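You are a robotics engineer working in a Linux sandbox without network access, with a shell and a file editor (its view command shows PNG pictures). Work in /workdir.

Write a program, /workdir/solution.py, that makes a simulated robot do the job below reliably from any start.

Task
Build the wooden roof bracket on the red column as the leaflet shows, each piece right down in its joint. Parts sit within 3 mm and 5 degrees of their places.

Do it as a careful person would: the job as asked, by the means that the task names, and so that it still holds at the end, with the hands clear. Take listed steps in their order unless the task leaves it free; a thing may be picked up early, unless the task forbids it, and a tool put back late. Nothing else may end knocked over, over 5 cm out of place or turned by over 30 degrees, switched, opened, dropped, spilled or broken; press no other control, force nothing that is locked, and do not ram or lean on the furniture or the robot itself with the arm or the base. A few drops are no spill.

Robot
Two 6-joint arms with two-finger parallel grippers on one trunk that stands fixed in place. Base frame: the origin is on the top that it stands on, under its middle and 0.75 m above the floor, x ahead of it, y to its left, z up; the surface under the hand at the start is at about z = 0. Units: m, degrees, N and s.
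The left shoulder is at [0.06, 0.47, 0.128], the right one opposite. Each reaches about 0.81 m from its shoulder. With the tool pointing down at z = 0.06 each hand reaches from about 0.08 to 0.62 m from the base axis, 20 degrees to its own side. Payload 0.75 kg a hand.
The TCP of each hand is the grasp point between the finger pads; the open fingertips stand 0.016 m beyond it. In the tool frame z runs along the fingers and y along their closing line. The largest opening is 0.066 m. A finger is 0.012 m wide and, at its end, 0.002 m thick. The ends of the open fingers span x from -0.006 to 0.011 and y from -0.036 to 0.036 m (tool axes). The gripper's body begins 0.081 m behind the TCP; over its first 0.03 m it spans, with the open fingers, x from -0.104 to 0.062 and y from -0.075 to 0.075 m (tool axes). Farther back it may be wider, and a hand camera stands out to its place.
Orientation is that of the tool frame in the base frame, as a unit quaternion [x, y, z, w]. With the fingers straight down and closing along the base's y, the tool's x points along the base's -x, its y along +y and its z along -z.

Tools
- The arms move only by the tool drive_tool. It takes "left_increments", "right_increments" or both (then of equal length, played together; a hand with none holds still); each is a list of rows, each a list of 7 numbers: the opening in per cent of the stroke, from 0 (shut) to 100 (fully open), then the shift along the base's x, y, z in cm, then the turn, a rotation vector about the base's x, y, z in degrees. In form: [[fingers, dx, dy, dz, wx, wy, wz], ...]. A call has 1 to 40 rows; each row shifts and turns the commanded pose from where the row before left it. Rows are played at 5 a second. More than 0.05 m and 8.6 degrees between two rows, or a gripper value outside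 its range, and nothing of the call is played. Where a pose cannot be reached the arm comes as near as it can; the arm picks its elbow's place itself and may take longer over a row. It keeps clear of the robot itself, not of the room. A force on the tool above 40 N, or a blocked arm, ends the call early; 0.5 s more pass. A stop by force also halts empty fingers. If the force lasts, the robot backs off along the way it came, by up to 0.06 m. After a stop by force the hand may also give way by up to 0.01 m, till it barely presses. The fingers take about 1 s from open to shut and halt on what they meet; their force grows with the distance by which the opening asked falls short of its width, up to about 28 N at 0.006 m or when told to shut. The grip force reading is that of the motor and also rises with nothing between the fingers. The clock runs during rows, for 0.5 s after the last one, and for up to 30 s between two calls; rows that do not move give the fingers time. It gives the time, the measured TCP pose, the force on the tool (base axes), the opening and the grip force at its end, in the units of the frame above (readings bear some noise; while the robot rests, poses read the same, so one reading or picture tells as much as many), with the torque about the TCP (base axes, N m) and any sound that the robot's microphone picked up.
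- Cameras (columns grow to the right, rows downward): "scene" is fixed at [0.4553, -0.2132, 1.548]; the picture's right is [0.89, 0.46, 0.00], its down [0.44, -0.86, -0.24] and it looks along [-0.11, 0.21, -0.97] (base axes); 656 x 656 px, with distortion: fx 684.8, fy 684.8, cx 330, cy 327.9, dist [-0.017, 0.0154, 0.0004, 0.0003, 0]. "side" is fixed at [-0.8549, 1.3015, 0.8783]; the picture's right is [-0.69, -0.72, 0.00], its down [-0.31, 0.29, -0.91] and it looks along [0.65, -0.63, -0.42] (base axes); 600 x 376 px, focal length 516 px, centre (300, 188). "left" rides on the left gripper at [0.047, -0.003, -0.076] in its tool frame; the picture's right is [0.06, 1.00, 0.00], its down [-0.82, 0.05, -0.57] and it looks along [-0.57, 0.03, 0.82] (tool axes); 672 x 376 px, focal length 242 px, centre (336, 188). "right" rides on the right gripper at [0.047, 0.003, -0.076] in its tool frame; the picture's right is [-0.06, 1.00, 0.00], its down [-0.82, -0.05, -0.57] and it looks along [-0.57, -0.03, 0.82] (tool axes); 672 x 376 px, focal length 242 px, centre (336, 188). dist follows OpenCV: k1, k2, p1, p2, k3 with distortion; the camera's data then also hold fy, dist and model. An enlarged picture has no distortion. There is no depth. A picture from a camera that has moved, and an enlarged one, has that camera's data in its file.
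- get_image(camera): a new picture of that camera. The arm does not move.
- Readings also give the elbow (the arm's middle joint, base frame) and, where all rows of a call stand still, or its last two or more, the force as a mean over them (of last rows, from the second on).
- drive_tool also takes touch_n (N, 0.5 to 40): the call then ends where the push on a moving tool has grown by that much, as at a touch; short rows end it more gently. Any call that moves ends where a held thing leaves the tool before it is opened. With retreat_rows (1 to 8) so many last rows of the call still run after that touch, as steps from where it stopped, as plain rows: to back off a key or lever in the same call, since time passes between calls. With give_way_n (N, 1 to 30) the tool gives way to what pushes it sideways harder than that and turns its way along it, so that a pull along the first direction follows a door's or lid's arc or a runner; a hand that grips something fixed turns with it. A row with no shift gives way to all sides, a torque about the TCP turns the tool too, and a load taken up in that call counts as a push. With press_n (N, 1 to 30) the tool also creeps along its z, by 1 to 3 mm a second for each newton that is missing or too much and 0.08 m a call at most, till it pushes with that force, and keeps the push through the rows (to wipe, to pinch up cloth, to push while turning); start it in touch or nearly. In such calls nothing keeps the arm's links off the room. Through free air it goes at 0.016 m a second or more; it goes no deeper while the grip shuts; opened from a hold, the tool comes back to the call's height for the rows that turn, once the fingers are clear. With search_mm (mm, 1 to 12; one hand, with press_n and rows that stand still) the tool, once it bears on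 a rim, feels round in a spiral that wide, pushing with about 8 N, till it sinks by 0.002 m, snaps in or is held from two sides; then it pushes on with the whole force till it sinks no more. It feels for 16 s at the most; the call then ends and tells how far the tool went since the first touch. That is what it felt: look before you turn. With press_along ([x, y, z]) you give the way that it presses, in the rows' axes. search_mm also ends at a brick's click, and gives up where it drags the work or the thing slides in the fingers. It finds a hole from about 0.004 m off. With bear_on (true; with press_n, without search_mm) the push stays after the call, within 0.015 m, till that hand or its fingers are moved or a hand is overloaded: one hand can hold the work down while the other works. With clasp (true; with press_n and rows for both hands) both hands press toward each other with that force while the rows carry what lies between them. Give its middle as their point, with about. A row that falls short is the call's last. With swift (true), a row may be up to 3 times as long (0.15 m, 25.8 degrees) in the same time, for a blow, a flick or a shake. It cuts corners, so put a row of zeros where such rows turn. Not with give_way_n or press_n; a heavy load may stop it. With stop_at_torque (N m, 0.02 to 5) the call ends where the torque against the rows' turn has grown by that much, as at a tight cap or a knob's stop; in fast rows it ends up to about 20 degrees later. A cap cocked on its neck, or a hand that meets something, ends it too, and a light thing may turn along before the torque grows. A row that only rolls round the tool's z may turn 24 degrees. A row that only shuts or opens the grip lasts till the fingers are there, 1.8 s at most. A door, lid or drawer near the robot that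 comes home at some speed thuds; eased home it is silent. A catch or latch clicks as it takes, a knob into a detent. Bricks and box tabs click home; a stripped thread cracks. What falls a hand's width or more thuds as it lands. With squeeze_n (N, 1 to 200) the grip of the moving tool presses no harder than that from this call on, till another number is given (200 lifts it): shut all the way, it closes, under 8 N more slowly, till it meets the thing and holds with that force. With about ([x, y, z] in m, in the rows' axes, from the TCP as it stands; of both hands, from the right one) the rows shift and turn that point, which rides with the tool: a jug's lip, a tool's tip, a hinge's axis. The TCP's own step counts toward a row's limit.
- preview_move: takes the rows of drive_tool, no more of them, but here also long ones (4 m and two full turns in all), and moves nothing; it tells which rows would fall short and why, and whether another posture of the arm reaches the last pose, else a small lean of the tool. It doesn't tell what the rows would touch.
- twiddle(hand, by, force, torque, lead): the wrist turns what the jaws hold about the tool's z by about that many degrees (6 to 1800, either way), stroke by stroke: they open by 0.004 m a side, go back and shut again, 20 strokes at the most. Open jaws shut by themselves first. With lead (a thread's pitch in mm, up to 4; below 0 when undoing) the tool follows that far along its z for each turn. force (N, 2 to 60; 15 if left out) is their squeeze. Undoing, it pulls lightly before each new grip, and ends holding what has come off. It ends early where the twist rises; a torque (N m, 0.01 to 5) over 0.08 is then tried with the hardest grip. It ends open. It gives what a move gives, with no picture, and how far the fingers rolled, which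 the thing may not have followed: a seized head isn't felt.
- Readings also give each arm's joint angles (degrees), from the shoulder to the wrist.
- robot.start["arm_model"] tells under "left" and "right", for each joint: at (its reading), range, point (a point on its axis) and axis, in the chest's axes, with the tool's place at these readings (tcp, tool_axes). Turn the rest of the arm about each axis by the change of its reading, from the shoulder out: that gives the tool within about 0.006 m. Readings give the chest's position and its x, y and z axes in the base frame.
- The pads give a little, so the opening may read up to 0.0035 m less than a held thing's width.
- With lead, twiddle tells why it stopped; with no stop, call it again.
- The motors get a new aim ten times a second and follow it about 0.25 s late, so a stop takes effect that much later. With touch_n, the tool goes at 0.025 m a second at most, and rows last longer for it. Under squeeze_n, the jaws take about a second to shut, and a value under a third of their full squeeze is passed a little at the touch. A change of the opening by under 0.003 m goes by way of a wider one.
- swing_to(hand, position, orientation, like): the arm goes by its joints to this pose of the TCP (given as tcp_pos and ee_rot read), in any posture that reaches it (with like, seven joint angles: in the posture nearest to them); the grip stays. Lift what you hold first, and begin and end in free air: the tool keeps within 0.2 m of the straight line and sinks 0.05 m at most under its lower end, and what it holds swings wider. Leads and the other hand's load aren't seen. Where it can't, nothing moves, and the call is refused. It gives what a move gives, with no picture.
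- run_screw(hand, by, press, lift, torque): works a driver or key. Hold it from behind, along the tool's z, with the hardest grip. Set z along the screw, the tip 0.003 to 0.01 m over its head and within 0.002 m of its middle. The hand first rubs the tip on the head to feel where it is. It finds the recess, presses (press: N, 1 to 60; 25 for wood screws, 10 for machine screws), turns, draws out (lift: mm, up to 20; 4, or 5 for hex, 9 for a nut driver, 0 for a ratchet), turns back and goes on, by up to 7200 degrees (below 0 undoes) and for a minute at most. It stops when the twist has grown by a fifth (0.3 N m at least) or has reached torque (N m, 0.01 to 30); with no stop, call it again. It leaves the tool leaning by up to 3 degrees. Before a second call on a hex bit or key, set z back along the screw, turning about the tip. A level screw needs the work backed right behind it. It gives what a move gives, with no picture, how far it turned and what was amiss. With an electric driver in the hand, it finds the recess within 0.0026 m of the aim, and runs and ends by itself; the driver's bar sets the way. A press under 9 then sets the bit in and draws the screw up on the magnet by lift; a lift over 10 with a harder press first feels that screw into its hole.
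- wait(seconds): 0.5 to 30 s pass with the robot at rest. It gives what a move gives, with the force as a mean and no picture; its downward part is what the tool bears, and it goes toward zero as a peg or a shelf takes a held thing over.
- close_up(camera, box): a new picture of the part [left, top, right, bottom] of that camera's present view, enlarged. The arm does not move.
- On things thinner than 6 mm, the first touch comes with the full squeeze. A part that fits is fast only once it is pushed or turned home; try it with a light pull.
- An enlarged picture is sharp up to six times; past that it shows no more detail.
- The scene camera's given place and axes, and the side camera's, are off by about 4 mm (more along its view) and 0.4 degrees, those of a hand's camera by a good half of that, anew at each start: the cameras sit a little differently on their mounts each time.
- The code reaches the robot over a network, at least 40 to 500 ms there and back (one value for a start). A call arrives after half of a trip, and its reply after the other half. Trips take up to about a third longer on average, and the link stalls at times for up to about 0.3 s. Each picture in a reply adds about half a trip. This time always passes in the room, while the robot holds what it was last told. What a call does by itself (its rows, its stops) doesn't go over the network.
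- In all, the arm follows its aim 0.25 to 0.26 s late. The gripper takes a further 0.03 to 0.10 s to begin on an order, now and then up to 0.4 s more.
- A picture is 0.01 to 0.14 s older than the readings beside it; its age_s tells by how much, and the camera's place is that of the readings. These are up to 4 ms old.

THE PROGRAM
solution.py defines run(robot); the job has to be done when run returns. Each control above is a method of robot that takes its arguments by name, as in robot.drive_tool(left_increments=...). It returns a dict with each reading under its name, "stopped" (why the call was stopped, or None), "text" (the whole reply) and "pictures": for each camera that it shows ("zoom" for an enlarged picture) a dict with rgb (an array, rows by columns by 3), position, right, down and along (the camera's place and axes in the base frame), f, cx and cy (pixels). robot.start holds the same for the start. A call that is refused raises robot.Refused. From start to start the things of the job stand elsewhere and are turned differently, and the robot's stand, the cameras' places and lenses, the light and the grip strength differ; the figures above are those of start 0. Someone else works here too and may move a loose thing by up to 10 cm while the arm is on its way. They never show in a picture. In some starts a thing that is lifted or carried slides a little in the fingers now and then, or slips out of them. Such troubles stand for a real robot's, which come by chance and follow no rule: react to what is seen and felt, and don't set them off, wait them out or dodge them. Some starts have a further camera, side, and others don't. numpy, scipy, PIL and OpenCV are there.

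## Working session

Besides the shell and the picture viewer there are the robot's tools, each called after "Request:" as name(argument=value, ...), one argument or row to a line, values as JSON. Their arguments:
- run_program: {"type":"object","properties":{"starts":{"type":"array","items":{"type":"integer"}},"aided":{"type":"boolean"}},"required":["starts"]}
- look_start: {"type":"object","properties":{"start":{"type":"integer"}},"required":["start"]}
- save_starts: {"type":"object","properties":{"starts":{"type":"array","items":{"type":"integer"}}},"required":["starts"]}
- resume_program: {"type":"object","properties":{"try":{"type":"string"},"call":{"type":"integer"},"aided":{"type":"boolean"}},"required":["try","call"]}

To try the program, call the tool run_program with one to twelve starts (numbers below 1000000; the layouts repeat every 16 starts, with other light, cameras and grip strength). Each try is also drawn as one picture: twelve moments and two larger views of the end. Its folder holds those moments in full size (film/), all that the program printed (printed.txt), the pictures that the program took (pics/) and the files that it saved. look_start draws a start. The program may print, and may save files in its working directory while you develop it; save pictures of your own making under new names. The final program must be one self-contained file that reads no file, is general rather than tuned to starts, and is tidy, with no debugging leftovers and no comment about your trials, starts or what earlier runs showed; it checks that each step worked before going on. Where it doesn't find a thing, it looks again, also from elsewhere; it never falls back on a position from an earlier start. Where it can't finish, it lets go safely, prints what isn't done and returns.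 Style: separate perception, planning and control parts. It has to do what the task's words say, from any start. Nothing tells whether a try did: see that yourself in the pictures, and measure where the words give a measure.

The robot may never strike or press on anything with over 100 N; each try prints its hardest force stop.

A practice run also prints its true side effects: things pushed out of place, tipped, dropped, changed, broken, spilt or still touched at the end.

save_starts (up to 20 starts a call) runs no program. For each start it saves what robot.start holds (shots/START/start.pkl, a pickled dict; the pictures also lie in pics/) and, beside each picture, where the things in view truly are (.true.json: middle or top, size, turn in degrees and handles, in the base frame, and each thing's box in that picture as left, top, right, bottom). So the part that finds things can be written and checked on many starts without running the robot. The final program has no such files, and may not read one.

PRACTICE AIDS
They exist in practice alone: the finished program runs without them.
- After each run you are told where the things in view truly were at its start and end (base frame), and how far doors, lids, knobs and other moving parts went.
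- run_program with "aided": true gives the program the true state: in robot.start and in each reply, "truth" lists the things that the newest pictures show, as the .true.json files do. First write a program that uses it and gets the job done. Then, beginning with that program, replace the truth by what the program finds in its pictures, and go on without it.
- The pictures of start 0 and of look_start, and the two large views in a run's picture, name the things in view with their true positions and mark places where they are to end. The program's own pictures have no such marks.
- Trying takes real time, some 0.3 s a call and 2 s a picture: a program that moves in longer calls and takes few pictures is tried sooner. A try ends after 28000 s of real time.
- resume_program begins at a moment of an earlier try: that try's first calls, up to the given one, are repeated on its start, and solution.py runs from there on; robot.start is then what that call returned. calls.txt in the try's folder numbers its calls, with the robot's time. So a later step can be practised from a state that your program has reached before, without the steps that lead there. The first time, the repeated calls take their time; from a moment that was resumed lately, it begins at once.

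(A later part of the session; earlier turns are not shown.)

```bash
cd /workdir; cat src/g_planner.py
```

```text
from f_eyes import *

# =============================================================================================
# Planning
# =============================================================================================

LEANS = np.array([-24, -12, 0, 10, 20, 30, 40]) * DEG
STANDOFF = 55 * MM                 # how far from a piece the hand stops to look
WIDE_STANDOFF = 85 * MM            # the same, for a piece in the other hand
MARGIN = 32 * MM                   # the room kept on the way from place to place
RELAY_COST = 6.0                   # of putting a piece down and taking it up again


def finger_skin(opening):
    return np.vstack([solid.skin + (0, sign * opening / 2, 0) for sign, solid in FINGERS.items()])


class Obstacles:
    """All that one hand has to keep clear of: now, or when the turn of a later seat has come."""

    def __init__(self, site, hand, without=(), other_hand=False, by=None, give=0.0):
        other = site.other(hand)
        to_come = [Body(site.target(seat), seat.kind.solid) for seat in site.empty[:site.empty.index(by) if by else 0]]
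        bounds = [Body(np.eye(4), OUTSKIRTS), Body(pose((site.depth, 0, 0)), WALL)]
        berths = dict.fromkeys(site.built + to_come + bounds, 0.0) | dict.fromkeys(site.loose, -give)
        berths |= dict.fromkeys(site.trays, -min(give, 2 * MM))
        berths |= dict.fromkeys(filter(None, [site.leaflet] + (other.bodies + [other.held]) * other_hand), 15 * MM)
        for body in site.fixtures:  # the robot keeps away from itself, going by its readings
            solid = POLE if body.solid is POLE else ARM_BASE_ROOM
            berths[Body(shifted(body.world, hand.drift), solid)] = 15 * MM - give
        self.hand = hand
        self.items = [(body.solid, inverse(body.world), berth) for body, berth in berths.items() if body not in without]
        corners = [apply(inverse(back), solid.corners) for solid, back, _ in self.items]
        self.lows, self.highs = np.array([c.min(0) for c in corners]), np.array([c.max(0) for c in corners])

    def room_round(self, points, enough):
        """How far the points are from everything, up to enough."""
        low, high = points.min(0) - enough - 15 * MM, points.max(0) + enough + 15 * MM
        for index in np.nonzero(np.all((self.lows < high) & (self.highs > low), axis=1))[0]:
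            solid, back, berth = self.items[index]
            local, reach = apply(back, points), max(enough, 0) + berth
            near = local[np.all((local > solid.low - reach) & (local < solid.high + reach), axis=1)]
            if len(near):
                enough = min(enough, solid.gap(near).min() - berth)
        return enough

    def room(self, joints, enough, opening=None, with_held=True):
        """How far the arm is from everything at these joint angles, up to enough."""
        hand = self.hand
        _, forearm, reading = hand.kinematics.frames(joints)
        tool, fingers = hand.corrected(reading), finger_skin(hand.opening if opening is None else opening)
        clouds = [apply(tool, fingers), apply(tool, PALM.skin), apply(forearm, LINK.skin[::2])]
        if with_held and hand.held:
            clouds.append(apply(tool @ hand.held.local, hand.held.solid.skin))
        for cloud in clouds:
            enough = self.room_round(cloud, min(enough, cloud[:, 2].min() + 4 * MM))
        return enough


# ---------------------------------------------------------------------------------------------
# Postures and paths
# ---------------------------------------------------------------------------------------------

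def strain(hand, joints):
    """How awkward a posture is; infinite if it is out of reach."""
    leeway = hand.kinematics.leeway(joints)
    if leeway < 0:
        return np.inf
    reach = norm(hand.kinematics.tool(joints)[:2, 3] - hand.kinematics.shoulder[:2])
    tried = sum(2 * np.exp(-(norm(joints - failed) / 0.3) ** 2) for failed in hand.failures)
    return 0.1 / (leeway + 0.05) + 2 * reach ** 2 + 0.05 * joints[3] ** 2 + 0.03 * joints[5] ** 2 + tried


def swung_up(hand, joints, height):
    """The posture with the tool so much higher, by the shoulder alone."""
    joints = joints.copy()
    level = hand.kinematics.tool(joints)[2, 3] + height
    for _ in range(3):
        place = hand.kinematics.tool(joints)[:3, 3]
        joints[SHOULDER] += (level - place[2]) / min(-0.1, hand.kinematics.jacobian(joints, place)[2, SHOULDER])
    return joints


def lifted(hand, joints, height):
    """The posture with the tool straight above where it is, or as near to that as the arm reaches."""
    straight = hand.joints_for(shifted(hand.tool_at(joints), height * UP))
    return straight if hand.kinematics.leeway(straight) > 0 else swung_up(hand, joints, height)


def standing_off(tool, distance=STANDOFF):
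    return tool @ pose(-distance * UP)


def drawn_in(hand, heading, height=0.27):
    """A posture with the hand high and near its own shoulder."""
    return hand.kinematics.joints(tool_pose(hand.base.world[:3, 3] + rot_z(heading) @ (0.3, 0, height), heading))


def way_out(obstacles, joints):
    """Short steps, each to where there is most room, that lead out of a tight spot."""
    hand, route = obstacles.hand, [joints]
    steps = [0.03 * UP] + [rot_z(heading) @ (0.025, 0, 0.012) for heading in np.arange(8) * 45 * DEG]
    while len(route) < 7 and obstacles.room(route[-1], MARGIN) < MARGIN:
        options = [hand.joints_for(shifted(hand.tool_at(route[-1]), step)) for step in steps]
        options = [each for each in options if hand.kinematics.leeway(each) > 0] + [swung_up(hand, route[-1], 0.03)]
        route.append(max(options, key=lambda each: obstacles.room(each, 2 * MARGIN)))
    return route[1:]


def length_of(*route):
    """About how far the hand goes through these postures."""
    return norm(np.diff(route, axis=0) * (0.55, 0.55, 0.45, 0.2, 0.25, 0.13), axis=1).sum()


def grow_route(is_open, starts, goals):
    """Lets two trees of routes grow towards random postures and towards each other, till they meet."""
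    random = np.random.default_rng(0)
    for turn in range(400):
        ends = (starts[0][0], goals[0][0])
        aim = random.normal(random.uniform(np.min(ends, 0), np.max(ends, 0)), np.array([25, 20, 25, 25, 25, 30]) * DEG)
        tips = []
        for tree in (starts, goals)[::(-1) ** turn]:
            route = min(tree, key=lambda each: length_of(each[-1], aim))
            for step in np.linspace(route[-1], aim, int(length_of(route[-1], aim) / 0.06) + 2)[1:]:
                if not is_open(route[-1], step):
                    break
                route = route + [step]
                tree.append(route)
            aim = route[-1]
            tips.append(route)
        if np.allclose(tips[0][-1], tips[1][-1]):
            whole = (tips[0] + tips[1][::-1])[::(-1) ** turn]
            route = [0]
            while route[-1] < len(whole) - 1:
                later = range(len(whole) - 1, route[-1] + 1, -1)
                route.append(next((index for index in later if is_open(whole[route[-1]], whole[index])), route[-1] + 1))
            return [whole[index] for index in route]
    return None


def plan_path(site, hand, goal, thorough=False):
    """Joint angles that lead to the goal, or None. The room kept grows with the distance from a tight end."""
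    obstacles, start = Obstacles(site, hand, other_hand=True), hand.joints
    ends = [(hand.tool_at(joints)[:3, 3], obstacles.room(joints, MARGIN) - 3 * MM) for joints in (start, goal)]
    if ends[1][1] < 0:
        return None
    least_leeway = min(-3 * DEG, hand.kinematics.leeway(start) - DEG)
    growth, verdicts = 0.1 if thorough else 0.2, {}

    def is_free(joints):
        place = hand.tool_at(joints)[:3, 3]
        need = min(MARGIN, *(room + growth * norm(place - end) for end, room in ends))
        return hand.kinematics.leeway(joints) > least_leeway and obstacles.room(joints, need) >= need

    def is_open(first, second):
        key = (first.tobytes(), second.tobytes())
        if key not in verdicts:
            shares = np.linspace(1, 0, int(length_of(first, second) / 0.015) + 1, endpoint=False)
            verdicts[key] = all(is_free(first + share * (second - first)) for share in np.r_[shares[::4], shares])
        return verdicts[key]

    def climbs(end):
        """Open routes from an end up into free air."""
        firsts = [[end, lifted(hand, end, 0.04)], [end, *way_out(obstacles, end)]]
        routes = [[end]] + firsts + [first + [rise(hand, first[-1], height)] for first in firsts
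                                     for rise in (swung_up, lifted) for height in (0.07, 0.16)]
        return [route for route in routes if all(itertools.starmap(is_open, zip(route, route[1:])))]

    ups, downs = climbs(start), climbs(goal)
    inward = [[np.r_[drawn_in(hand, end[WAIST], 0.3)[:5], end[5]]] for end in (start, goal)]
    for middles in ([[]], inward + [inward[0] + inward[1]]):
        routes = [up + middle + down[::-1] for up in ups for middle in middles for down in downs]
        for route in sorted(routes, key=lambda each: length_of(*each)):
            if all(itertools.starmap(is_open, zip(route, route[1:]))):
                return route
    return grow_route(is_open, ups, downs) if thorough else None


# ---------------------------------------------------------------------------------------------
# Grasps
# ---------------------------------------------------------------------------------------------

@dataclass
class Manner:
    """How the hand comes at a piece."""
    cost: float
    spare: float         # by how much the fingers are wider open than the piece
    askew: bool = False  # whether it may come turned against a block's faces
    give: float = 0.0    # how far it may nudge the neighbours

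    def opening(self, kind, hold):
        return min(2 * np.abs(between_fingers(kind, hold)[:, 1]).max() + self.spare, STROKE)


EASY, NARROW = Manner(0.0, 18 * MM), Manner(2.0, 11 * MM)
MANNERS = (EASY, NARROW, Manner(7.0, 14 * MM, True), Manner(12.0, 8 * MM, give=3 * MM),
           Manner(16.0, 11 * MM, True, 6 * MM), Manner(25.0, 7 * MM, give=8 * MM))


def between_fingers(kind, hold):
    """The points of a piece that are beside the fingertips, in the tool's frame."""
    points = apply(inverse(hold), kind.solid.skin)
    return points[np.abs(points[:, 0] - PAD[0]) < 16 * MM]


def holds(kind):
    """The ways to hold a piece: the tool's pose in its frame, and a cost."""
    for (x, z, heading, cost), lean in itertools.product(kind.grips, LEANS):
        axes = tool_pose((0, 0, 0), heading * DEG, lean)[:3, :3]
        yield pose(np.array([x, 0, z]) * MM - axes @ PAD, axes), cost + 1.2 * (lean - 5 * DEG) ** 2


def odd_holds(piece):
    """More ways to hold a piece that has toppled or is hemmed in, each with a cost."""
    kind = piece.kind
    if kind.is_bar:
        spots = np.linspace(20 * MM, kind.solid.high[0] - 19 * MM, 4)
        closings, spots = (rot_x(90 * DEG), rot_x(-90 * DEG)), np.r_[spots, -spots]
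    elif tilt_of(piece.world) > 10 * DEG:
        closings, spots = (rot_z(90 * DEG),), [0.0]
    else:
        return
    for closing, pitch, x in itertools.product((np.eye(3), *closings), np.arange(0, 360, 15) * DEG, spots):
        axes = closing @ rot_y(pitch)
        downward = -piece.world[2, :3] @ axes[:, 2]
        if downward > 0.6:
            yield pose(kind.core + (x, 0, 0) - axes @ (PAD + 3.5 * MM * UP), axes), 5 - 4 * downward + 8 * abs(x)


def askew(hold):
    """Ways to come at a block that is hemmed in; the closing fingers turn it into about this hold."""
    pad, heading = apply(hold, PAD), np.cross(hold[:3, 1], UP)
    for yaw, roll, slide in itertools.product((0, -14, 14, -27, 27), (0, -12, 12), (0, -6, 6)):
        if abs(yaw) < 20 or not slide:
            turn = rot_z(yaw * DEG) @ to_matrix(roll * DEG * heading)
            yield (pose(pad + slide * MM * turn @ heading, turn) @ pose(-pad) @ hold,
                   0.07 * abs(yaw) + 0.2 * abs(roll) + 0.08 * abs(slide))


@dataclass
class Reach:
    """A hand with a piece at some place: the cost, the piece's pose, and the tool's pose in the piece's frame."""
    cost: float
    hand: Hand = None
    frame: np.ndarray = None
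    hold: np.ndarray = None
    piece: Piece = None
    manner: Manner = None

    def __bool__(self):
        return bool(np.isfinite(self.cost))

    def __lt__(self, other):
        return self.cost < other.cost


def best_reach(obstacles, kind, frame, hold, manner=EASY, gate=None):
    """The best of the ways in which a hand can have this hold on a piece: on the table, or under a gate."""
    hand, best, opening = obstacles.hand, Reach(np.inf), manner.opening(kind, hold)
    for turned in kind.alike(frame):
        tool = turned @ hold
        joints = hand.joints_for(tool)
        cost = strain(hand, joints)
        if cost < best.cost:
            before = hand.joints_for(shifted(tool, gate * UP) if gate else standing_off(tool))
            before = swung_up(hand, before, 40 * MM) if gate else before
            cost = max(cost, strain(hand, before))
        if cost < best.cost:
            room = obstacles.room(joints, 12 * MM, opening, with_held=False)
            for later in np.linspace(joints, before, 3)[1:] if room > 1.5 * MM else ():
                room = min(room, obstacles.room(later, 16 * MM, opening, with_held=False) - 4 * MM)
            if room > 1.5 * MM:
                best = min(best, Reach(cost + 3 * MM / room, hand, turned, hold))
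    return best


def delivery(obstacles, target, seat, hold):
    """How a hand can bring a piece to its seat. It must not hold it by an edge, and has to see the joint."""
    by_edge = np.any(np.abs(apply(hold, PAD)[:2]) > seat.kind.solid.high[:2] - 5 * MM)
    _, down, ahead = apply(inverse(hold @ obstacles.hand.camera.local), -45 * MM * UP)
    if by_edge or abs(down) > 0.75 * ahead:
        return Reach(np.inf)
    return best_reach(obstacles, seat.kind, target, hold, gate=seat.gates[0])


def plan_delivery(site, hand, seat):
    return delivery(Obstacles(site, hand), site.target(seat), seat, inverse(hand.held.local))


def deliveries(site, seat):
    """For each hand and each hold: how it can bring a piece to the seat."""
    options, target = [], site.target(seat)
    for hand in site.hands:
        obstacles = Obstacles(site, hand, by=seat)
        for hold, cost in holds(seat.kind):
            reach = delivery(obstacles, target, seat, hold)
            options.append(Reach(reach.cost + cost, hand, reach.frame, hold))
    return options


def best_pick(site, seat, pieces):
    """Which of these pieces to take for the seat, by which hand and how; it may have to be taken anew on the way."""
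    onward, options = deliveries(site, seat), []
    for manner, piece, hand in itertools.product(MANNERS, pieces, site.hands):
        obstacles = Obstacles(site, hand, [piece], give=manner.give)
        base_cost = manner.cost + 8 * min(0.25, norm(piece.middle - site.column.middle))
        own = [each for each in onward if each.hand is hand and seat is site.empty[0]]
        for (hold, cost), direct in itertools.zip_longest([*holds(seat.kind), *odd_holds(piece)], own):
            cost = base_cost + (direct.cost if direct else RELAY_COST + cost + min(onward).cost)
            turned = manner.askew and seat.kind is SMALL
            options += [(Reach(cost + extra, hand, None, approach, piece, manner), obstacles, hold, bool(direct))
                        for approach, extra in (askew(hold) if turned else [(hold, 0.0)])]
    best, relays = Reach(np.inf), 0
    for option, obstacles, hold, direct in sorted(options, key=lambda each: each[0]):
        if not option < best or relays > 20:
            break
        reach = best_reach(obstacles, seat.kind, option.piece.world, option.hold, option.manner)
        option.cost, option.frame = option.cost + reach.cost / 2, reach.frame
        if option < best:
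            relays += not direct
            if (direct or plan_relay(site, option.hand, option.piece, hold, seat)
                    or plan_hand_over(site, option.hand, seat.kind, hold)):
                best = option
    return best


def is_at_risk(site, piece):
    """Whether the bracket will be in the way of taking this piece once the next seat is filled."""
    def trouble(by):
        for manner in MANNERS:
            cost = min(best_reach(obstacles, piece.kind, piece.world, hold, manner).cost + extra
                       for obstacles in (Obstacles(site, hand, [piece], by=by, give=manner.give) for hand in site.hands)
                       for hold, extra in holds(piece.kind))
            if np.isfinite(cost):
                return cost + manner.cost
        return np.inf

    if len(site.empty) < 2 or norm(piece.middle - site.column.middle) > 0.3:
        return False
    later = trouble(site.empty[1])
    return later > 3.5 and later > trouble(None) + 1


def plan_pick(site):
    """The piece to take next: one that is about to be shut in, or else one for the next seat."""
    seat = site.empty[0]
    for piece in site.loose:
        if is_at_risk(site, piece) and (pick := best_pick(site, site.seat_for(piece.kind), [piece])):
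            return pick
    return best_pick(site, seat, [piece for piece in site.loose if piece.kind is seat.kind])


def plan_relay(site, hand, piece, hold, seat, rest=np.eye(4)):
    """Where to put a piece down so that it can be taken from there to the seat; upright, or in the given rest."""
    kind, upright = piece.kind, tilt_of(rest) < DEG
    if apply(rest @ hold, np.vstack([finger_skin(STROKE), PALM.skin]))[:, 2].min() < 0:
        return Reach(np.inf)
    onward = sorted(filter(None, deliveries(site, seat)))[:10 * upright]
    obstacles = {each: Obstacles(site, each, [piece], by=seat) for each in site.hands}
    patch = box(*(np.arange(-extent - 8 * MM, extent + 10 * MM, 4 * MM) for extent in kind.solid.high[:2]), [0])
    spots = []
    for place in np.array(box(np.arange(0.12, 0.55, 0.03), np.arange(-0.42, 0.5, 0.03), [2 * MM])):
        far = sum((norm(place - each.base.world[:3, 3]) - 0.36) ** 2 for each in {hand} | {r.hand for r in onward[:1]})
        for yaw in np.arange(0, 2 * np.pi / (kind.symmetry if upright else 1), 22.5 * DEG):
            frame = pose(place, rot_z(yaw))
            cells = np.clip(to_cells(apply(frame, patch)).astype(int), 0, np.array(site.rough.shape) - 1)
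            spots.append((20 * far + 12 * site.rough[tuple(cells.T)].mean() ** 0.5, len(spots), frame @ rest))
    options = []
    for cost, _, frame in sorted(spots):
        if len(options) == 8:
            break
        if obstacles[hand].room_round(apply(frame, kind.solid.skin[::3]), 25 * MM) < 25 * MM:
            continue
        put = best_reach(obstacles[hand], kind, frame, hold)
        if put:
            again = min((best_reach(obstacles[each.hand], kind, frame, each.hold).cost / 2 + each.cost
                         for each in onward), default=0.0)
            if np.isfinite(again):
                options.append(Reach(cost + put.cost / 2 + again, hand, put.frame, hold))
    return min(options, default=Reach(np.inf))


def plan_lay_aside(site, hand, piece, hold, seat):
    """Where to put a piece down on whichever face is most nearly turned away from the hand."""
    rests = [turned for rest in piece.kind.rests(True) for turned in piece.kind.alike(rest)]
    return plan_relay(site, hand, piece, hold, seat, min(rests, key=lambda rest: (rest @ hold)[2, 2]))


def gap_between_hands(kind, first, second):
    """The room between two hands, each open, that come to these holds on one piece or leave them."""
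    skin = np.vstack([finger_skin(NARROW.opening(kind, first)), PALM.skin])
    half, gaps = NARROW.opening(kind, second) / 2, []
    for backs in ((0, 0), (0.02, 0), (0.05, 0), (0, 0.02), (0, 0.05)):
        points = apply(inverse(standing_off(second, backs[1])) @ standing_off(first, backs[0]), skin)
        gaps.append(PALM.gap(points).min())
        gaps += [solid.gap(points - (0, sign * half, 0)).min() for sign, solid in FINGERS.items()]
    return min(gaps)


def plan_hand_over(site, giver, kind, hold):
    """Where in the air the other hand can take a piece over, by a hold in which it can be set down upright."""
    taker, matches = site.other(giver), []
    for (other, cost), turn in itertools.product(holds(kind), kind.alike(np.eye(4))):
        gap = gap_between_hands(kind, hold, turn @ other)
        if gap > 2 * MM:
            matches.append(Reach(cost + 15 * MM / min(gap, 20 * MM), taker, None, turn @ other))
    random, options = np.random.default_rng(0), []
    for _ in range(2500):
        place = random.uniform((0.2, -0.2, 0.22), (0.42, 0.2, 0.4))
        frame = pose(place, Rotation.from_quat(random.normal(size=4)).as_matrix())
        giving = giver.joints_for(frame @ hold)
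        for match in sorted(matches)[:8] if strain(giver, giving) < 2 else ():
            taking = [taker.joints_for(standing_off(frame @ match.hold, back)) for back in (0, WIDE_STANDOFF)]
            cost = match.cost + strain(giver, giving) + max(strain(taker, joints) for joints in taking)
            options.append((Reach(cost, taker, frame, match.hold, manner=NARROW), giving, taking))
    obstacles = {hand: Obstacles(site, hand) for hand in site.hands}
    for option, giving, taking in sorted(options, key=lambda each: each[0]):
        if option and all(obstacles[hand].room(joints, MARGIN) >= MARGIN
                          for hand, joints in ((giver, giving), *((taker, joints) for joints in taking))):
            return option
    return Reach(np.inf)


# ---------------------------------------------------------------------------------------------
# Viewpoints
# ---------------------------------------------------------------------------------------------

def viewpoints(hand, spot, elevations, distances):
    """Postures in which the camera sees the spot clear of its own fingers, each with its heading."""
    for heading, elevation, distance in itertools.product(np.arange(0, 360, 15) * DEG, elevations, distances):
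        axes = tool_pose((0, 0, 0), heading, 76 * DEG - elevation)[:3, :3]
        camera = spot + distance * rot_z(heading) @ (-np.cos(elevation), 0, np.sin(elevation))
        joints = hand.joints_for(pose(camera - axes @ hand.camera.local[:3, 3], axes))
        if hand.kinematics.leeway(joints) > 3 * DEG:
            yield joints, heading, camera


def plan_watch(site, holder, seat):
    """Postures, the best first, from which the other hand sees both the held piece and its seat."""
    watcher, spot = site.other(holder), site.target(seat)[:3, 3]
    obstacles, bodies = Obstacles(site, watcher, other_hand=True), site.built + holder.bodies[:3] + [holder.held]
    edges = [np.vstack([apply(piece.world, piece.solid.points[::9]) for piece in group])
             for group in ([holder.held], {guide.piece for guide in seat.guides})]
    edges = [points[np.argsort(norm(points - spot, axis=1))[:150:3]] for points in edges]
    options, elevations = [], np.array([15, 27, 40]) * DEG
    for joints, heading, camera in viewpoints(watcher, spot + 8 * MM * UP, elevations, (0.2, 0.27, 0.35)):
        across = abs(np.cos(heading) * holder.tool.world[0, 1] + np.sin(heading) * holder.tool.world[1, 1])
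        cost = (0.3 * strain(watcher, joints) + 5 * norm(camera - spot) + (1 - across)
                + 0.3 * min(1.0, norm(joints - watcher.joints)))
        options.append((cost, len(options), joints, camera))
    ranked = []
    for cost, number, joints, camera in sorted(options):
        if len(ranked) < 30 and obstacles.room(joints, MARGIN + 8 * MM) >= MARGIN + 8 * MM:
            seen = [np.mean(first_hits(camera, points - camera, bodies)[0] > 0.995) for points in edges]
            ranked.append((cost + sum(0.5 / (share + 0.03) for share in seen), number, joints))
    return [joints for _, _, joints in sorted(ranked)]


def plan_search(site, interest, searched):
    """The spot most worth a look, and the hands and postures that show most round it, the best first."""
    worth = interest.astype(np.float32)
    for spot, _ in searched:
        worth *= 1 - 0.75 * np.exp(-(norm(AREA - spot[:2], axis=2) / 0.09) ** 2)
    worth = cv2.GaussianBlur(worth, (0, 0), 0.03 / CELL)
    spot = np.r_[AREA[np.unravel_index(worth.argmax(), worth.shape)], 0.0]
    weights = (interest * (norm(AREA - spot[:2], axis=2) < 0.14))[::4, ::4]
    points = np.c_[AREA[::4, ::4][weights > 0], np.full(np.sum(weights > 0), MID_LEVEL / 2)]
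    weights = weights[weights > 0] / max(weights.sum(), 1e-9)
    options, screens = [], site.fixtures + site.built + [site.leaflet]
    for hand in site.hands:
        obstacles = Obstacles(site, hand)
        for joints, _, camera in viewpoints(hand, spot, np.array([50, 65, 80]) * DEG, (0.27, 0.36)):
            if obstacles.room(joints, MARGIN) >= MARGIN:
                tool = hand.tool_at(joints)
                fingers = [Body(tool @ pose((0, sign * STROKE / 2, 0)), solid) for sign, solid in FINGERS.items()]
                local = apply(inverse(tool @ hand.camera.local), points)
                seen = np.all(np.abs(local[:, :2]) < local[:, 2:] * (1.3, 0.7), axis=1)
                seen &= first_hits(camera, points - camera, screens + fingers)[0] > 1
                tried = sum(np.exp(-(norm(camera - place) / 0.1) ** 2) for _, place in searched)
                cost = 0.3 * strain(hand, joints) + 5 * norm((camera - spot)[:2]) - 6 * weights @ seen + 2 * tried
                options.append((cost, len(options), hand, joints, camera))
    return spot, [option[2:] for option in sorted(options)]
```

```bash
cd /workdir; cat src/d_tracker.py src/h_drive.py; cat dev/tturn.py dev/env.py
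```

```text
from c_model import *

# =============================================================================================
# Perception: pictures, and the fit of solid models to their edges
# =============================================================================================

# Each paint as log(red / green), log(blue / green), with the table's grey at zero.
PAINTS = [(NEUTRAL, 0.0, 0.0), (NEUTRAL, 0.01, -0.10), (NEUTRAL, -0.06, 0.14),
          (WOOD, 0.15, -0.22), (GREEN, -0.30, -0.11), (BLUE, -0.26, 0.36), (RED, 0.48, 0.0)]


def tints(rgb):
    logs = np.log(cv2.GaussianBlur(rgb.astype(np.float32), (0, 0), 0.8) + 8)
    return np.dstack([logs[..., 0] - logs[..., 1], logs[..., 2] - logs[..., 1]])


class Picture:
    """A pinhole picture. Pixel i covers the coordinates from i to i + 1."""

    def __init__(self, data, grey=None):
        self.f, self.centre = data['f'], np.array([data['cx'], data['cy']])
        self.rgb = np.asarray(data['rgb'])
        self.size = np.array(self.rgb.shape[1::-1])
        self.camera = camera_pose(data)
        self.smooth = cv2.GaussianBlur(self.rgb.astype(np.float32), (0, 0), 0.7)
        self.tints = tints(self.rgb)
        self.grey = np.zeros(2) if grey is None else grey

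    @cached_property
    def paints(self):
        """For each colour, how surely each pixel shows it, from 0 to 1."""
        tint = self.tints - self.grey.astype(np.float32)
        costs = np.array([(tint[..., 0] - a) ** 2 + (tint[..., 1] - b) ** 2 for _, a, b in PAINTS])
        odds = np.exp(np.maximum(costs.min(0) - costs, -0.2) / 0.009)
        odds /= odds.sum(0)
        return {colour: own for (colour, _, _), own in zip(PAINTS, odds) if colour != NEUTRAL}

    def project(self, points, camera):
        """Pixels and depths of points, seen from the given pose of the camera."""
        local = apply(inverse(camera), points)
        depth = np.maximum(local[..., 2], 1e-4)
        return local[..., :2] / depth[..., None] * self.f + self.centre, depth

    def rays(self, pixels, camera):
        flat = (np.asarray(pixels, float) - self.centre) / self.f
        local = np.concatenate([flat, np.ones(flat.shape[:-1] + (1,))], axis=-1)
        return local @ camera[:3, :3].T

    def contains(self, pixels, margin=0):
        return np.all((pixels > margin) & (pixels < self.size - margin), axis=-1)


def sample(image, pixels):
    at = (pixels - 0.5).astype(np.float32)
    return cv2.remap(image, at[..., 0], at[..., 1], cv2.INTER_LINEAR, borderMode=cv2.BORDER_REPLICATE)


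def first_hits(origin, rays, bodies):
    """For each ray: how many of its lengths lie before the first body, its colour, its index."""
    depth, colour = np.full(len(rays), np.inf), np.full(len(rays), NEUTRAL)
    which = np.full(len(rays), -1)
    directions = unit(rays)
    for index, body in enumerate(bodies):
        back = inverse(body.world)
        towards = body.middle - origin
        near = np.nonzero(towards @ towards - (directions @ towards) ** 2 < body.solid.radius ** 2)[0]
        if len(near):
            hit, paint = body.solid.cast(apply(back, origin), rays[near] @ back[:3, :3].T)
            nearer = hit < depth[near]
            depth[near[nearer]], colour[near[nearer]], which[near[nearer]] = hit[nearer], paint[nearer], index
    return depth, colour, which


@dataclass
class View:
    """A picture, the body that is its camera, and bodies that only stand in the way."""
    picture: Picture
    camera: Body
    screens: list

    @property
    def origin(self):
        return self.camera.world[:3, 3]

    def project(self, points):
        return self.picture.project(points, self.camera.world)[0]

    def cover(self, body, others):
        """How much of the body should be in sight, and how much of that has its colour (0 to 1)."""
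        corners = self.project(apply(body.world, body.solid.corners))
        pixels = np.array(list(itertools.product(*np.linspace(corners.min(0), corners.max(0), 36).T)))
        rays = self.picture.rays(pixels, self.camera.world)
        depth, colour, _ = first_hits(self.origin, rays, [body])
        own = np.isfinite(depth) & (colour != STONE)
        pixels, rays, depth, colour = pixels[own], rays[own], depth[own], colour[own]
        seen = self.picture.contains(pixels) & (first_hits(self.origin, rays, others + self.screens)[0] > depth)
        agree = sum(sample(self.picture.paints[paint], pixels[None, seen & (colour == paint)]).sum()
                    for paint in np.unique(colour[seen]))
        return seen.sum() / max(1, len(seen)), agree / max(1, seen.sum())


class Outline:
    """Points on the edges that a camera should see of some bodies."""

    def __init__(self, view, bodies, stride):
        picture, camera = view.picture, view.camera.world
        origin = camera[:3, 3]
        columns = []
        for index, body in enumerate(bodies):
            solid, world = body.solid, body.world
            facing = np.einsum('nfk,nk->nf', solid.faces, unit(apply(inverse(world), origin) - solid.points))
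            sharp = np.sum(solid.faces[:, 0] * solid.faces[:, 1], axis=1) < 0.85
            rim = facing.min(1) <= 0
            points = apply(world, solid.points)
            pixels, depth = picture.project(points, camera)
            along = picture.project(points + solid.tangents @ world[:3, :3].T * solid.spacing, camera)[0] - pixels
            every = np.maximum(1, np.round(stride / np.maximum(norm(along, axis=1), 0.05))).astype(int)
            keep = (facing.max(1) > 0) & (rim | sharp) & (depth > 0.02) & picture.contains(pixels, 4)
            keep &= (solid.edge_ranks % every == np.minimum(every // 2, 2)) & (rim | (solid.edge_colours < STONE))
            normal = unit(along[keep, ::-1] * [1, -1])
            outward = solid.faces[keep].sum(1) @ world[:3, :3].T
            back_face = solid.faces[np.nonzero(keep)[0], facing[keep].argmin(1)] @ world[:3, :3].T
            outward = np.where(rim[keep, None], unit(outward) + 0.01 * back_face, outward)
            side = picture.project(points[keep] + 1e-4 * outward, camera)[0] - pixels[keep]
            normal *= np.where(np.sum(side * normal, axis=1) < 0, -1, 1)[:, None]
            columns.append((np.full(keep.sum(), index), solid.points[keep], points[keep], pixels[keep], normal,
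                            rim[keep], solid.edge_colours[keep], solid.edge_ids[keep] + 1000 * index))
        owner, local, points, pixels, normal, rim, colour, edge = map(np.concatenate, zip(*columns))
        rays = points - origin
        depth = first_hits(origin, rays, bodies + view.screens)[0]
        keep = (1 - depth) * norm(rays, axis=1) < 0.4 * MM
        behind = np.full(len(keep), -1)
        probe = keep & rim
        outer_rays = picture.rays(pixels[probe] + 2.0 * normal[probe], camera)
        behind[probe] = first_hits(origin, outer_rays, bodies)[1]
        self.bodies, self.owner, self.local = bodies, owner[keep], local[keep]
        self.normal, self.colour, self.edge = normal[keep], colour[keep], edge[keep]
        self.border = (rim & (behind != colour))[keep]

    def __len__(self):
        return len(self.owner)

    def points(self):
        worlds = np.array([body.world for body in self.bodies])[self.owner]
        return np.einsum('nij,nj->ni', worlds[:, :3, :3], self.local) + worlds[:, :3, 3]


def colour_steps(picture, outline, pixels, reach):
    """Offsets along the normals to where each edge's colour ends, and which were found."""
    width = 3 if reach < 10 else 5
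    steps = np.arange(-reach - width, reach + width + 1.0)
    lines = pixels[:, None] + steps[None, :, None] * outline.normal[:, None]
    profile = np.zeros(lines.shape[:2], np.float32)
    for colour in (WOOD, GREEN, BLUE, RED):
        own = outline.border & (outline.colour == colour)
        if own.any():
            profile[own] = sample(picture.paints[colour], lines[own])
    kernel = np.r_[np.ones(width), 0, -np.ones(width)][None] / width
    drop = cv2.filter2D(profile, -1, kernel)[:, width:-width]
    steps = steps[width:-width]
    best = np.argmax(drop * (1 - 0.4 * (steps / reach) ** 2), axis=1)
    return steps[best], drop[np.arange(len(best)), best] > 0.45


def contrast_steps(picture, outline, pixels, reach):
    """Offsets along the normals to the nearest clear edge in the picture, and which were found."""
    steps = np.arange(-reach - 1, reach + 1.01, 0.5)
    lines = pixels[:, None] + steps[None, :, None] * outline.normal[:, None]
    along = outline.normal[:, None, ::-1] * [1, -1]
    profile = sum(sample(picture.smooth, lines + side * along) for side in (-2, -1, 0, 1, 2)) / 5
    slope = norm(profile[:, 2:] - profile[:, :-2], axis=2)
    inner = slope[:, 1:-1]
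    peaks = (inner >= slope[:, :-2]) & (inner > slope[:, 2:])
    steps = steps[2:-2]
    best = np.argmax(peaks * np.sqrt(inner) * np.exp(-0.5 * (steps / (0.7 * reach)) ** 2), axis=1)
    rows = np.arange(len(best))
    before, peak, after = (slope[rows, best + i] for i in range(3))
    refined = steps[best] + 0.25 * (before - after) / np.minimum(before - 2 * peak + after, -1e-6)
    clear = peak > 1.2 + 0.012 * profile.mean((1, 2)) + 1.3 * slope.min(1)
    return refined, peaks[rows, best] & clear


# The stages of a fit: how many pixels to search, and whether by colour or by contrast.
COARSE = ((24, True), (24, True), (12, True), (6, True), (3, False), (2, False), (2, False))
MEDIUM = COARSE[2:]
FINE = ((5, True), (3, False), (2, False), (2, False))


POWER = 0.5


class Fit:
    """Adjusts the poses of some bodies till their edges lie on those in the pictures."""

    def __init__(self):
        self.bodies, self.homes, self.stiffness = [], [], []
        self.views, self.expected, self.found, self.evidence = [], Counter(), Counter(), Counter()

    def free(self, body, shift, turn, axes=np.eye(3), home=None):
        """Lets a body stray from its home by about so much, along and about the given axes."""
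        own = body.world[:3, :3].T @ axes
        self.bodies.append(body)
        self.homes.append(body.local.copy() if home is None else home)
        self.stiffness += [own / np.broadcast_to(spread, 3) ** 2 @ own.T for spread in (shift, turn)]
        return self

    def run(self, views, bodies, stages=MEDIUM):
        prior = block_diag(*self.stiffness)
        self.views = views
        for number, (reach, by_colour) in enumerate(stages if bodies else ()):
            if number == 0 or stages[number - 1] != stages[number]:
                outlines = [Outline(view, bodies, 8 if by_colour else 5) for view in views]
            terms = [self._measure(view, outline, reach, by_colour)
                     for view, outline in zip(views, outlines) if len(outline)]
            if not terms:
                break
            rows, offsets, weights, found, sought = map(np.concatenate, zip(*terms))
            strayed = np.concatenate([step_between(home, body.local) for home, body in zip(self.homes, self.bodies)])
            step = np.zeros(len(strayed))
            for scale in np.geomspace(reach / 2, max(0.6, reach / 6), 4):
                trust = weights / (1 + ((offsets - rows @ step) / scale) ** 2) ** 2
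                weight = prior + rows.T @ (rows * trust[:, None])
                step = np.linalg.solve(weight, rows.T @ (trust * offsets) - prior @ strayed)
            for body, own in zip(self.bodies, step.reshape(-1, 6)):
                body.local = nudged(body.local, own)
            found = found[np.abs(offsets - rows @ step) < (2.5 if by_colour else 1.2)]
            for index, body in enumerate(bodies):
                hits, trials = (marks[marks[:, 0] == index, 1] for marks in (found, sought))
                self.found[body], self.expected[body] = len(hits), len(trials)
                self.evidence[body] = 2 * hits.sum() - trials.sum()
        return self

    def share(self, *bodies):
        """How much of these bodies' edges the pictures bear out, from 0 to 1."""
        return sum(self.found[body] for body in bodies) / (3 + sum(self.expected[body] for body in bodies))

    def _jacobian(self, points, gradients, body):
        """How gradients . points changes with the poses, for points that ride on the body."""
        rows = np.zeros((len(points), len(self.bodies), 6))
        for link in body.chain():
            if link in self.bodies:
                world = link.world
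                gradient = gradients @ world[:3, :3]
                rows[:, self.bodies.index(link)] = np.c_[gradient, np.cross(apply(inverse(world), points), gradient)]
        return rows.reshape(len(points), 6 * len(self.bodies))

    def _measure(self, view, outline, reach, by_colour):
        picture, camera = view.picture, view.camera
        points, world = outline.points(), camera.world
        pixels, depth = picture.project(points, world)
        offsets, found = (colour_steps if by_colour else contrast_steps)(picture, outline, pixels, reach)
        usable = outline.border & (outline.colour < STONE) if by_colour else np.ones(len(outline), bool)
        points, depth, normal, owner = points[found], depth[found], outline.normal[found], outline.owner[found]
        inward = -np.sum(normal * (pixels[found] - picture.centre), axis=1) / picture.f
        gradients = np.c_[normal, inward] @ world[:3, :3].T * (picture.f / depth)[:, None]
        rows = -self._jacobian(points, gradients, camera)
        for index in np.unique(owner):
            own = owner == index
            rows[own] += self._jacobian(points[own], gradients[own], outline.bodies[index])
        # The points of one edge share its errors, so that a long edge counts for little more than a short one.
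        _, edge, count = np.unique(outline.edge[found], return_inverse=True, return_counts=True)
        slack = np.where(outline.colour[found] == STONE, 0.4, np.where(outline.border[found], 0.06, 0.12)) * MM
        shared = (slack * picture.f / depth) ** 2 + (1.0 if by_colour else 0.15) ** 2
        weights = 1 / (0.4 ** 2 + shared * count[edge] / 2)
        marks = np.c_[outline.owner, np.bincount(outline.edge)[outline.edge] ** -POWER]
        return rows, offsets[found], weights, marks[found], marks[usable]


def register(mover, views, bodies, reach):
    """Shifts a body, and all that it carries, to where the colours' borders best match the pictures."""
    steps = np.linspace(-reach, reach, 13)
    shifts = np.array(box(steps, steps, steps))
    scores = np.ones(len(shifts))
    for view in views:
        outline = Outline(view, bodies, 20)
        signs = np.array([(mover in body.chain()) - (mover in view.camera.chain()) for body in bodies])[outline.owner]
        for colour, paint in view.picture.paints.items():
            own = outline.border & (outline.colour == colour) & (signs != 0)
            if own.any():
                points = outline.points()[own] + shifts[:, None] * signs[own, None]
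                pixels, depth = view.picture.project(points, view.camera.world)
                across = outline.normal[own] * (reach / 7 * view.picture.f / depth)[..., None]
                scores += np.sum(sample(paint, pixels - across) - sample(paint, pixels + across), axis=1)
    best = shifts[np.argmax(scores * (1 - 0.25 * np.sum(shifts ** 2, axis=1) / reach ** 2))]
    mover.local = nudged(mover.local, np.r_[best @ mover.world[:3, :3], 0, 0, 0])
from g_planner import *

# =============================================================================================
# Control: one arm
# =============================================================================================


class Setback(Exception):
    """Something did not work, and the step has to be begun anew."""


class Friction:
    """How far the aims have to lead the joints; a Kalman filter learns it from the moves.

    The lead has four parts of six values each: the offset of the commanded pose, the give under
    the arm's weight, a local remainder, and the band of friction within which a joint stays stuck.
    """
    OFFSET, LOCAL = slice(0, 6), slice(12, 18)
    SCATTER = np.array([0.07, 0.17, 0.28, 0.12, 0.22, 0.14]) * DEG
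    ADRIFT = np.array([5 * MM] * 3 + [0.9 * DEG] * 3)  # how far the commanded pose may be from the one read

    def __init__(self, kinematics):
        self.kinematics = kinematics
        self.values = np.r_[np.zeros(6), np.array([0, 2.3, 0.8, 6, 4, 0]) * DEG, np.zeros(6), np.ones(6)]
        self.covariance = np.diag(np.r_[self.ADRIFT, np.array([0, 1, 1, 5, 5, 0]) * DEG,
                                        [0.25 * DEG] * 6, [0, 0.2, 0, 0, 0, 0]] ** 2)

    def rows(self, joints, ways):
        joints = np.clip(joints, *self.kinematics.limits.T)  # a stretched arm would make the offset boundless
        tool = self.kinematics.tool(joints)
        offset = np.linalg.solve(self.kinematics.jacobian(joints, tool[:3, 3]), block_diag(np.eye(3), tool[:3, :3]))
        levers = self.kinematics.jacobian(joints, apply(tool, (0, 0, -0.12)))[2]
        bands = np.array([0.15, 0.25 - 1.15 * levers[SHOULDER], 0.28, 0.15, 0.15, 0.16]) * DEG
        return np.hstack([offset, np.diag(levers), np.eye(6), np.diag(ways * bands)])

    def aim_for(self, joints, ways):
        """The aim that brings each joint here from below (way 1) or from above (way -1)."""
        return joints + self.rows(joints, ways) @ self.values

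    def ways(self, joints, aim):
        """Where in their bands of friction the joints rest, from -1 to 1."""
        middle = self.aim_for(joints, 0)
        return (aim - middle) / (self.aim_for(joints, 1) - middle)

    def forget(self, part, share, spread):
        keep = np.ones(len(self.values))
        keep[part] = np.sqrt(1 - share)
        self.values, self.covariance = keep * self.values, np.outer(keep, keep) * self.covariance
        self.covariance[part, part] += share * spread ** 2 * np.eye(6)

    def learn(self, joints, aim, ways, travelled):
        """Takes in where the joints have come to rest. A way of 0 is not known; it counts only after a long move."""
        self.forget(self.LOCAL, min(1.0, 0.02 + travelled), 0.25 * DEG)
        far, rows = travelled > 0.1, self.rows(joints, ways)
        noise = self.SCATTER ** 2 + (ways == 0) * (0.4 * DEG if far else 100.0) ** 2
        surprise = aim - joints - rows @ self.values
        oddness = surprise @ np.linalg.solve(rows @ self.covariance @ rows.T + np.diag(noise), surprise) / 30
        if oddness > 1 and far:
            self.covariance[self.OFFSET, self.OFFSET] += np.diag(self.ADRIFT ** 2) * oddness
        elif oddness > 1:
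            noise *= oddness
        gain = self.covariance @ rows.T @ np.linalg.inv(rows @ self.covariance @ rows.T + np.diag(noise))
        self.values += gain @ surprise
        self.covariance -= gain @ rows @ self.covariance


class Drive:
    """Moves one arm."""

    def __init__(self, robot, hand):
        self.robot, self.hand, self.kinematics = robot, hand, hand.kinematics
        self.friction = Friction(hand.kinematics)
        self.aim, self.command = hand.joints, hand.reading
        self.opening = STROKE

    def rows_to(self, aim, stride):
        """Rows, none longer than the stride, that take the command to this aim."""
        count = 1
        while True:
            tools = [self.command] + [self.kinematics.tool(each) for each in np.linspace(self.aim, aim, count + 1)[1:]]
            steps = np.array([np.r_[after[:3, 3] - before[:3, 3], to_turn(after[:3, :3] @ before[:3, :3].T)]
                              for before, after in zip(tools, tools[1:])])
            excess = max(norm(steps[:, :3], axis=1).max() / stride, norm(steps[:, 3:], axis=1).max() / (8 * DEG))
            if excess <= 1:
                break
            count = max(count + 1, int(count * excess))
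        self.aim, self.command = aim, tools[-1]
        return [[100 * self.opening / STROKE, *step[:3] * 100, *step[3:] / DEG] for step in steps]

    def play(self, aims, stride=0.03):
        """Sends the arm through these aims."""
        hand, before = self.hand, self.hand.angles
        rows = np.array([row for aim in aims for row in self.rows_to(aim, stride)])
        for first in range(0, len(rows), 40):
            reply = self.robot.drive_tool(**{hand.side + '_increments': rows[first:first + 40].tolist()})
            hand.read(reply)
            if reply['stopped'] or 'out of reach' in reply['text']:
                self.aim, self.command = hand.joints, hand.reading
                self.friction.forget(Friction.OFFSET, 1.0, Friction.ADRIFT)
                hand.failures.append(hand.joints)
                raise Setback(f'the {hand.side} arm was stopped: {reply["stopped"] or "out of reach"}')
        moved = hand.angles - before
        if len(aims) > 1:
            ways = np.sign(aims[-1] - aims[-2]) * (np.abs(aims[-1] - aims[-2]) > 2 * DEG)
        else:
            strained = np.trunc(np.clip(self.friction.ways(hand.angles, self.aim), -1, 1))
            ways = np.where(np.abs(moved) > 0.15 * DEG, np.sign(moved), strained)
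        self.friction.learn(hand.angles, self.aim, ways, norm(moved))
        if hand.held and self.opening == 0 and hand.opening < 8 * MM:
            raise Setback(f'the {hand.held.kind.name} has slipped out')

    def grip(self, opening):
        self.opening = opening
        self.play([self.aim])

    def follow(self, path, stride=0.03):
        """Goes through these postures."""
        legs = np.diff([self.hand.joints, *path], axis=0)
        self.play([self.friction.aim_for(joints, np.clip(leg / (0.3 * DEG), -1, 1)) for joints, leg in zip(path, legs)],
                  stride)
        if np.abs(self.hand.angles - path[-1]).max() > 8 * DEG:
            raise Setback(f'the {self.hand.side} arm has not got to where it was sent')

    def nudge(self, change):
        """Turns some joints a little, and eases the others so that they stay stuck."""
        angles = self.hand.angles
        ways = np.where(change != 0, np.sign(change), np.clip(self.friction.ways(angles, self.aim), -0.3, 0.3))
        self.play([self.friction.aim_for(angles + change, ways)], 0.01)

    def misfit(self, body, goal, tolerance, on_arc=False):
        """How far a body on the tool is from its goal, and what each joint does about that (in tolerances).

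        On the arc, it only has to be where the shoulder alone will bring it down to the goal.
        """
        now = body.world
        error = np.r_[goal[:3, 3] - now[:3, 3], to_turn(goal[:3, :3] @ now[:3, :3].T)]
        effect = self.kinematics.jacobian(self.hand.joints, now[:3, 3])
        shear = np.eye(6)
        if on_arc:
            shear[:, 2] = -effect[:, SHOULDER] / effect[2, SHOULDER]
            shear[2, 2] = 1
        weigh = block_diag(goal[:3, :3].T, goal[:3, :3].T) @ shear / tolerance[:, None]
        return weigh @ error, weigh @ effect

    @staticmethod
    def within(error, factor=1.0):
        return max(norm(error[:2]), *np.abs(error[2:])) <= factor

    def settle(self, body, goal, tolerance, on_arc=False, tries=12):
        """Brings a body on the tool to its goal, stirring as few joints as will do."""
        for _ in range(tries):
            error, effect = self.misfit(body, goal, tolerance, on_arc)
            if self.within(error):
                return True
            best_cost, best = np.inf, None
            for chosen in map(np.array, itertools.islice(itertools.product((False, True), repeat=6), 1, None)):
                own = effect[:, chosen] * DEG
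                turn = np.linalg.solve(own.T @ own + 0.5 * np.eye(chosen.sum()), own.T @ error)
                cost = np.sum((error - own @ turn) ** 2) + 0.5 * turn @ turn + np.sum((0.06 * own) ** 2 + 0.01)
                if cost < best_cost:
                    best_cost, best = cost, np.zeros(6)
                    best[chosen] = 0.9 * turn * DEG
            self.nudge(best)
        return self.within(self.misfit(body, goal, tolerance, on_arc)[0])

    def sink(self, body, level, step=5 * MM):
        """Lowers a body on the tool to a level by the shoulder alone; False if it is held up on the way."""
        shoulder, stuck = np.eye(6)[SHOULDER], 0
        steady = self.friction.aim_for(self.hand.angles, 0)
        while (left := body.world[2, 3] - level) > 1.2 * MM and stuck < 3:
            lever = -self.kinematics.jacobian(self.hand.joints, body.world[:3, 3])[2, SHOULDER]
            lower = self.friction.aim_for(self.hand.angles + shoulder * min(left, step) / lever, shoulder)
            self.play([np.where(shoulder, lower, steady)], 0.02)
            stuck = stuck + 1 if body.world[2, 3] - level > left - 0.4 * MM else 0
        return stuck < 3

    def rise(self, height):
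        """Lifts the tool by the shoulder alone."""
        self.follow([swung_up(self.hand, self.hand.joints, height)], 0.01)
from env import *
import re,random
J.POWER=float(sys.argv[1]); random.seed(1)
cases=[]
for d in sorted(glob.glob('/workdir/runs/036_start*')+glob.glob('/workdir/runs/034_start*')):
    L=open(d+'/log.txt').read().split('\n'); T=pickle.load(open(d+'/truth.pkl','rb'))
    for i,l in enumerate(L):
        if ' PICK ' in l and 'none' not in l:
            nx=[m for m in L[i+1:i+4] if re.search(r' v\d+ F ',m)]
            if nx and 'FAILED' not in nx[0]: cases.append((d,int(nx[0].split()[0][1:]),l.split()[2],np.array([float(x) for x in re.search(r'\[(.*?)\]',l).group(1).split()])/1000,T))
random.shuffle(cases)
for d,c,side,mid,T in cases[int(sys.argv[2]):int(sys.argv[3])]:
    snap=state.load(J,d+'/s%04d_shot%s.pkl'%(c,side[0])); site=snap[0]; view=snap[4]
    e=Eyes.__new__(Eyes); e.site=site; e.shoot=lambda *a:view
    hand=site.hands[side=='right']; p=min(site.loose,key=lambda p:norm(p.middle-mid))
    tr=[t for cc,x in T if cc<=c for t in x if t['name']==p.kind.name and norm(np.array(t['centre'])-p.middle)<.03]
    e.look([hand],p.middle,1,[hand],[[p]],.5); t0=tilt_of(p.world)/DEG
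    t=time.time(); e.inspect([hand],p,1,[p.world]+[p.world@x for x in p.kind.turnovers])
    ev=np.array([o[1].evidence[p] for o in e.outcomes]); al=np.array([o[0] for o in e.outcomes])
    print(d[-3:],c,p.kind.name,'tilt %.0f true %s new %.0f'%(t0,tr[-1]['tilt'] if tr else '?',tilt_of(p.world)/DEG),'own %.0f margin %.0f / %.0f'%(ev[0],ev[0]-ev[1:].max(),al[0]-al[1:].max()),'share %.2f/%.2f'%(e.outcomes[0][1].share(p),max(o[1].share(p) for o in e.outcomes[1:])),'%.1fs'%(time.time()-t),flush=True)
"""Dev only: from env import *  gives the joined code as J, and load()."""
import sys,os,glob,pickle,json,time,importlib.util; sys.path.insert(0,'/workdir/dev')
spec=importlib.util.spec_from_file_location('job','/workdir/dev/frozen.py'); J=importlib.util.module_from_spec(spec); sys.modules['job']=J
for m in 'a_geometry b_parts c_model d_tracker e_finder f_eyes g_planner h_drive i_job'.split(): sys.modules[m]=J
spec.loader.exec_module(J)
from job import *
import state
from viz import overlay
from sheet import sheet
np.set_printoptions(precision=1,suppress=True,linewidth=200)
def load(run,start,name): return state.load(J,sorted(glob.glob('/workdir/runs/%03d_start%d/s%s*.pkl'%(run,start,name)))[0])
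def eyes_for(run,start,snap):
    class R: pass
    R.start={'pictures':{n:dict(json.load(open('/workdir/runs/%03d_start%d/pics/000_%s.json'%(run,start,n))),rgb=cv2.imread('/workdir/runs/%03d_start%d/pics/000_%s.png'%(run,start,n))[...,::-1].copy()) for n in ('left','right','scene')}}
    e=Eyes(R,snap[0]); e.greys,e.interest=snap[1:3]; return e
```

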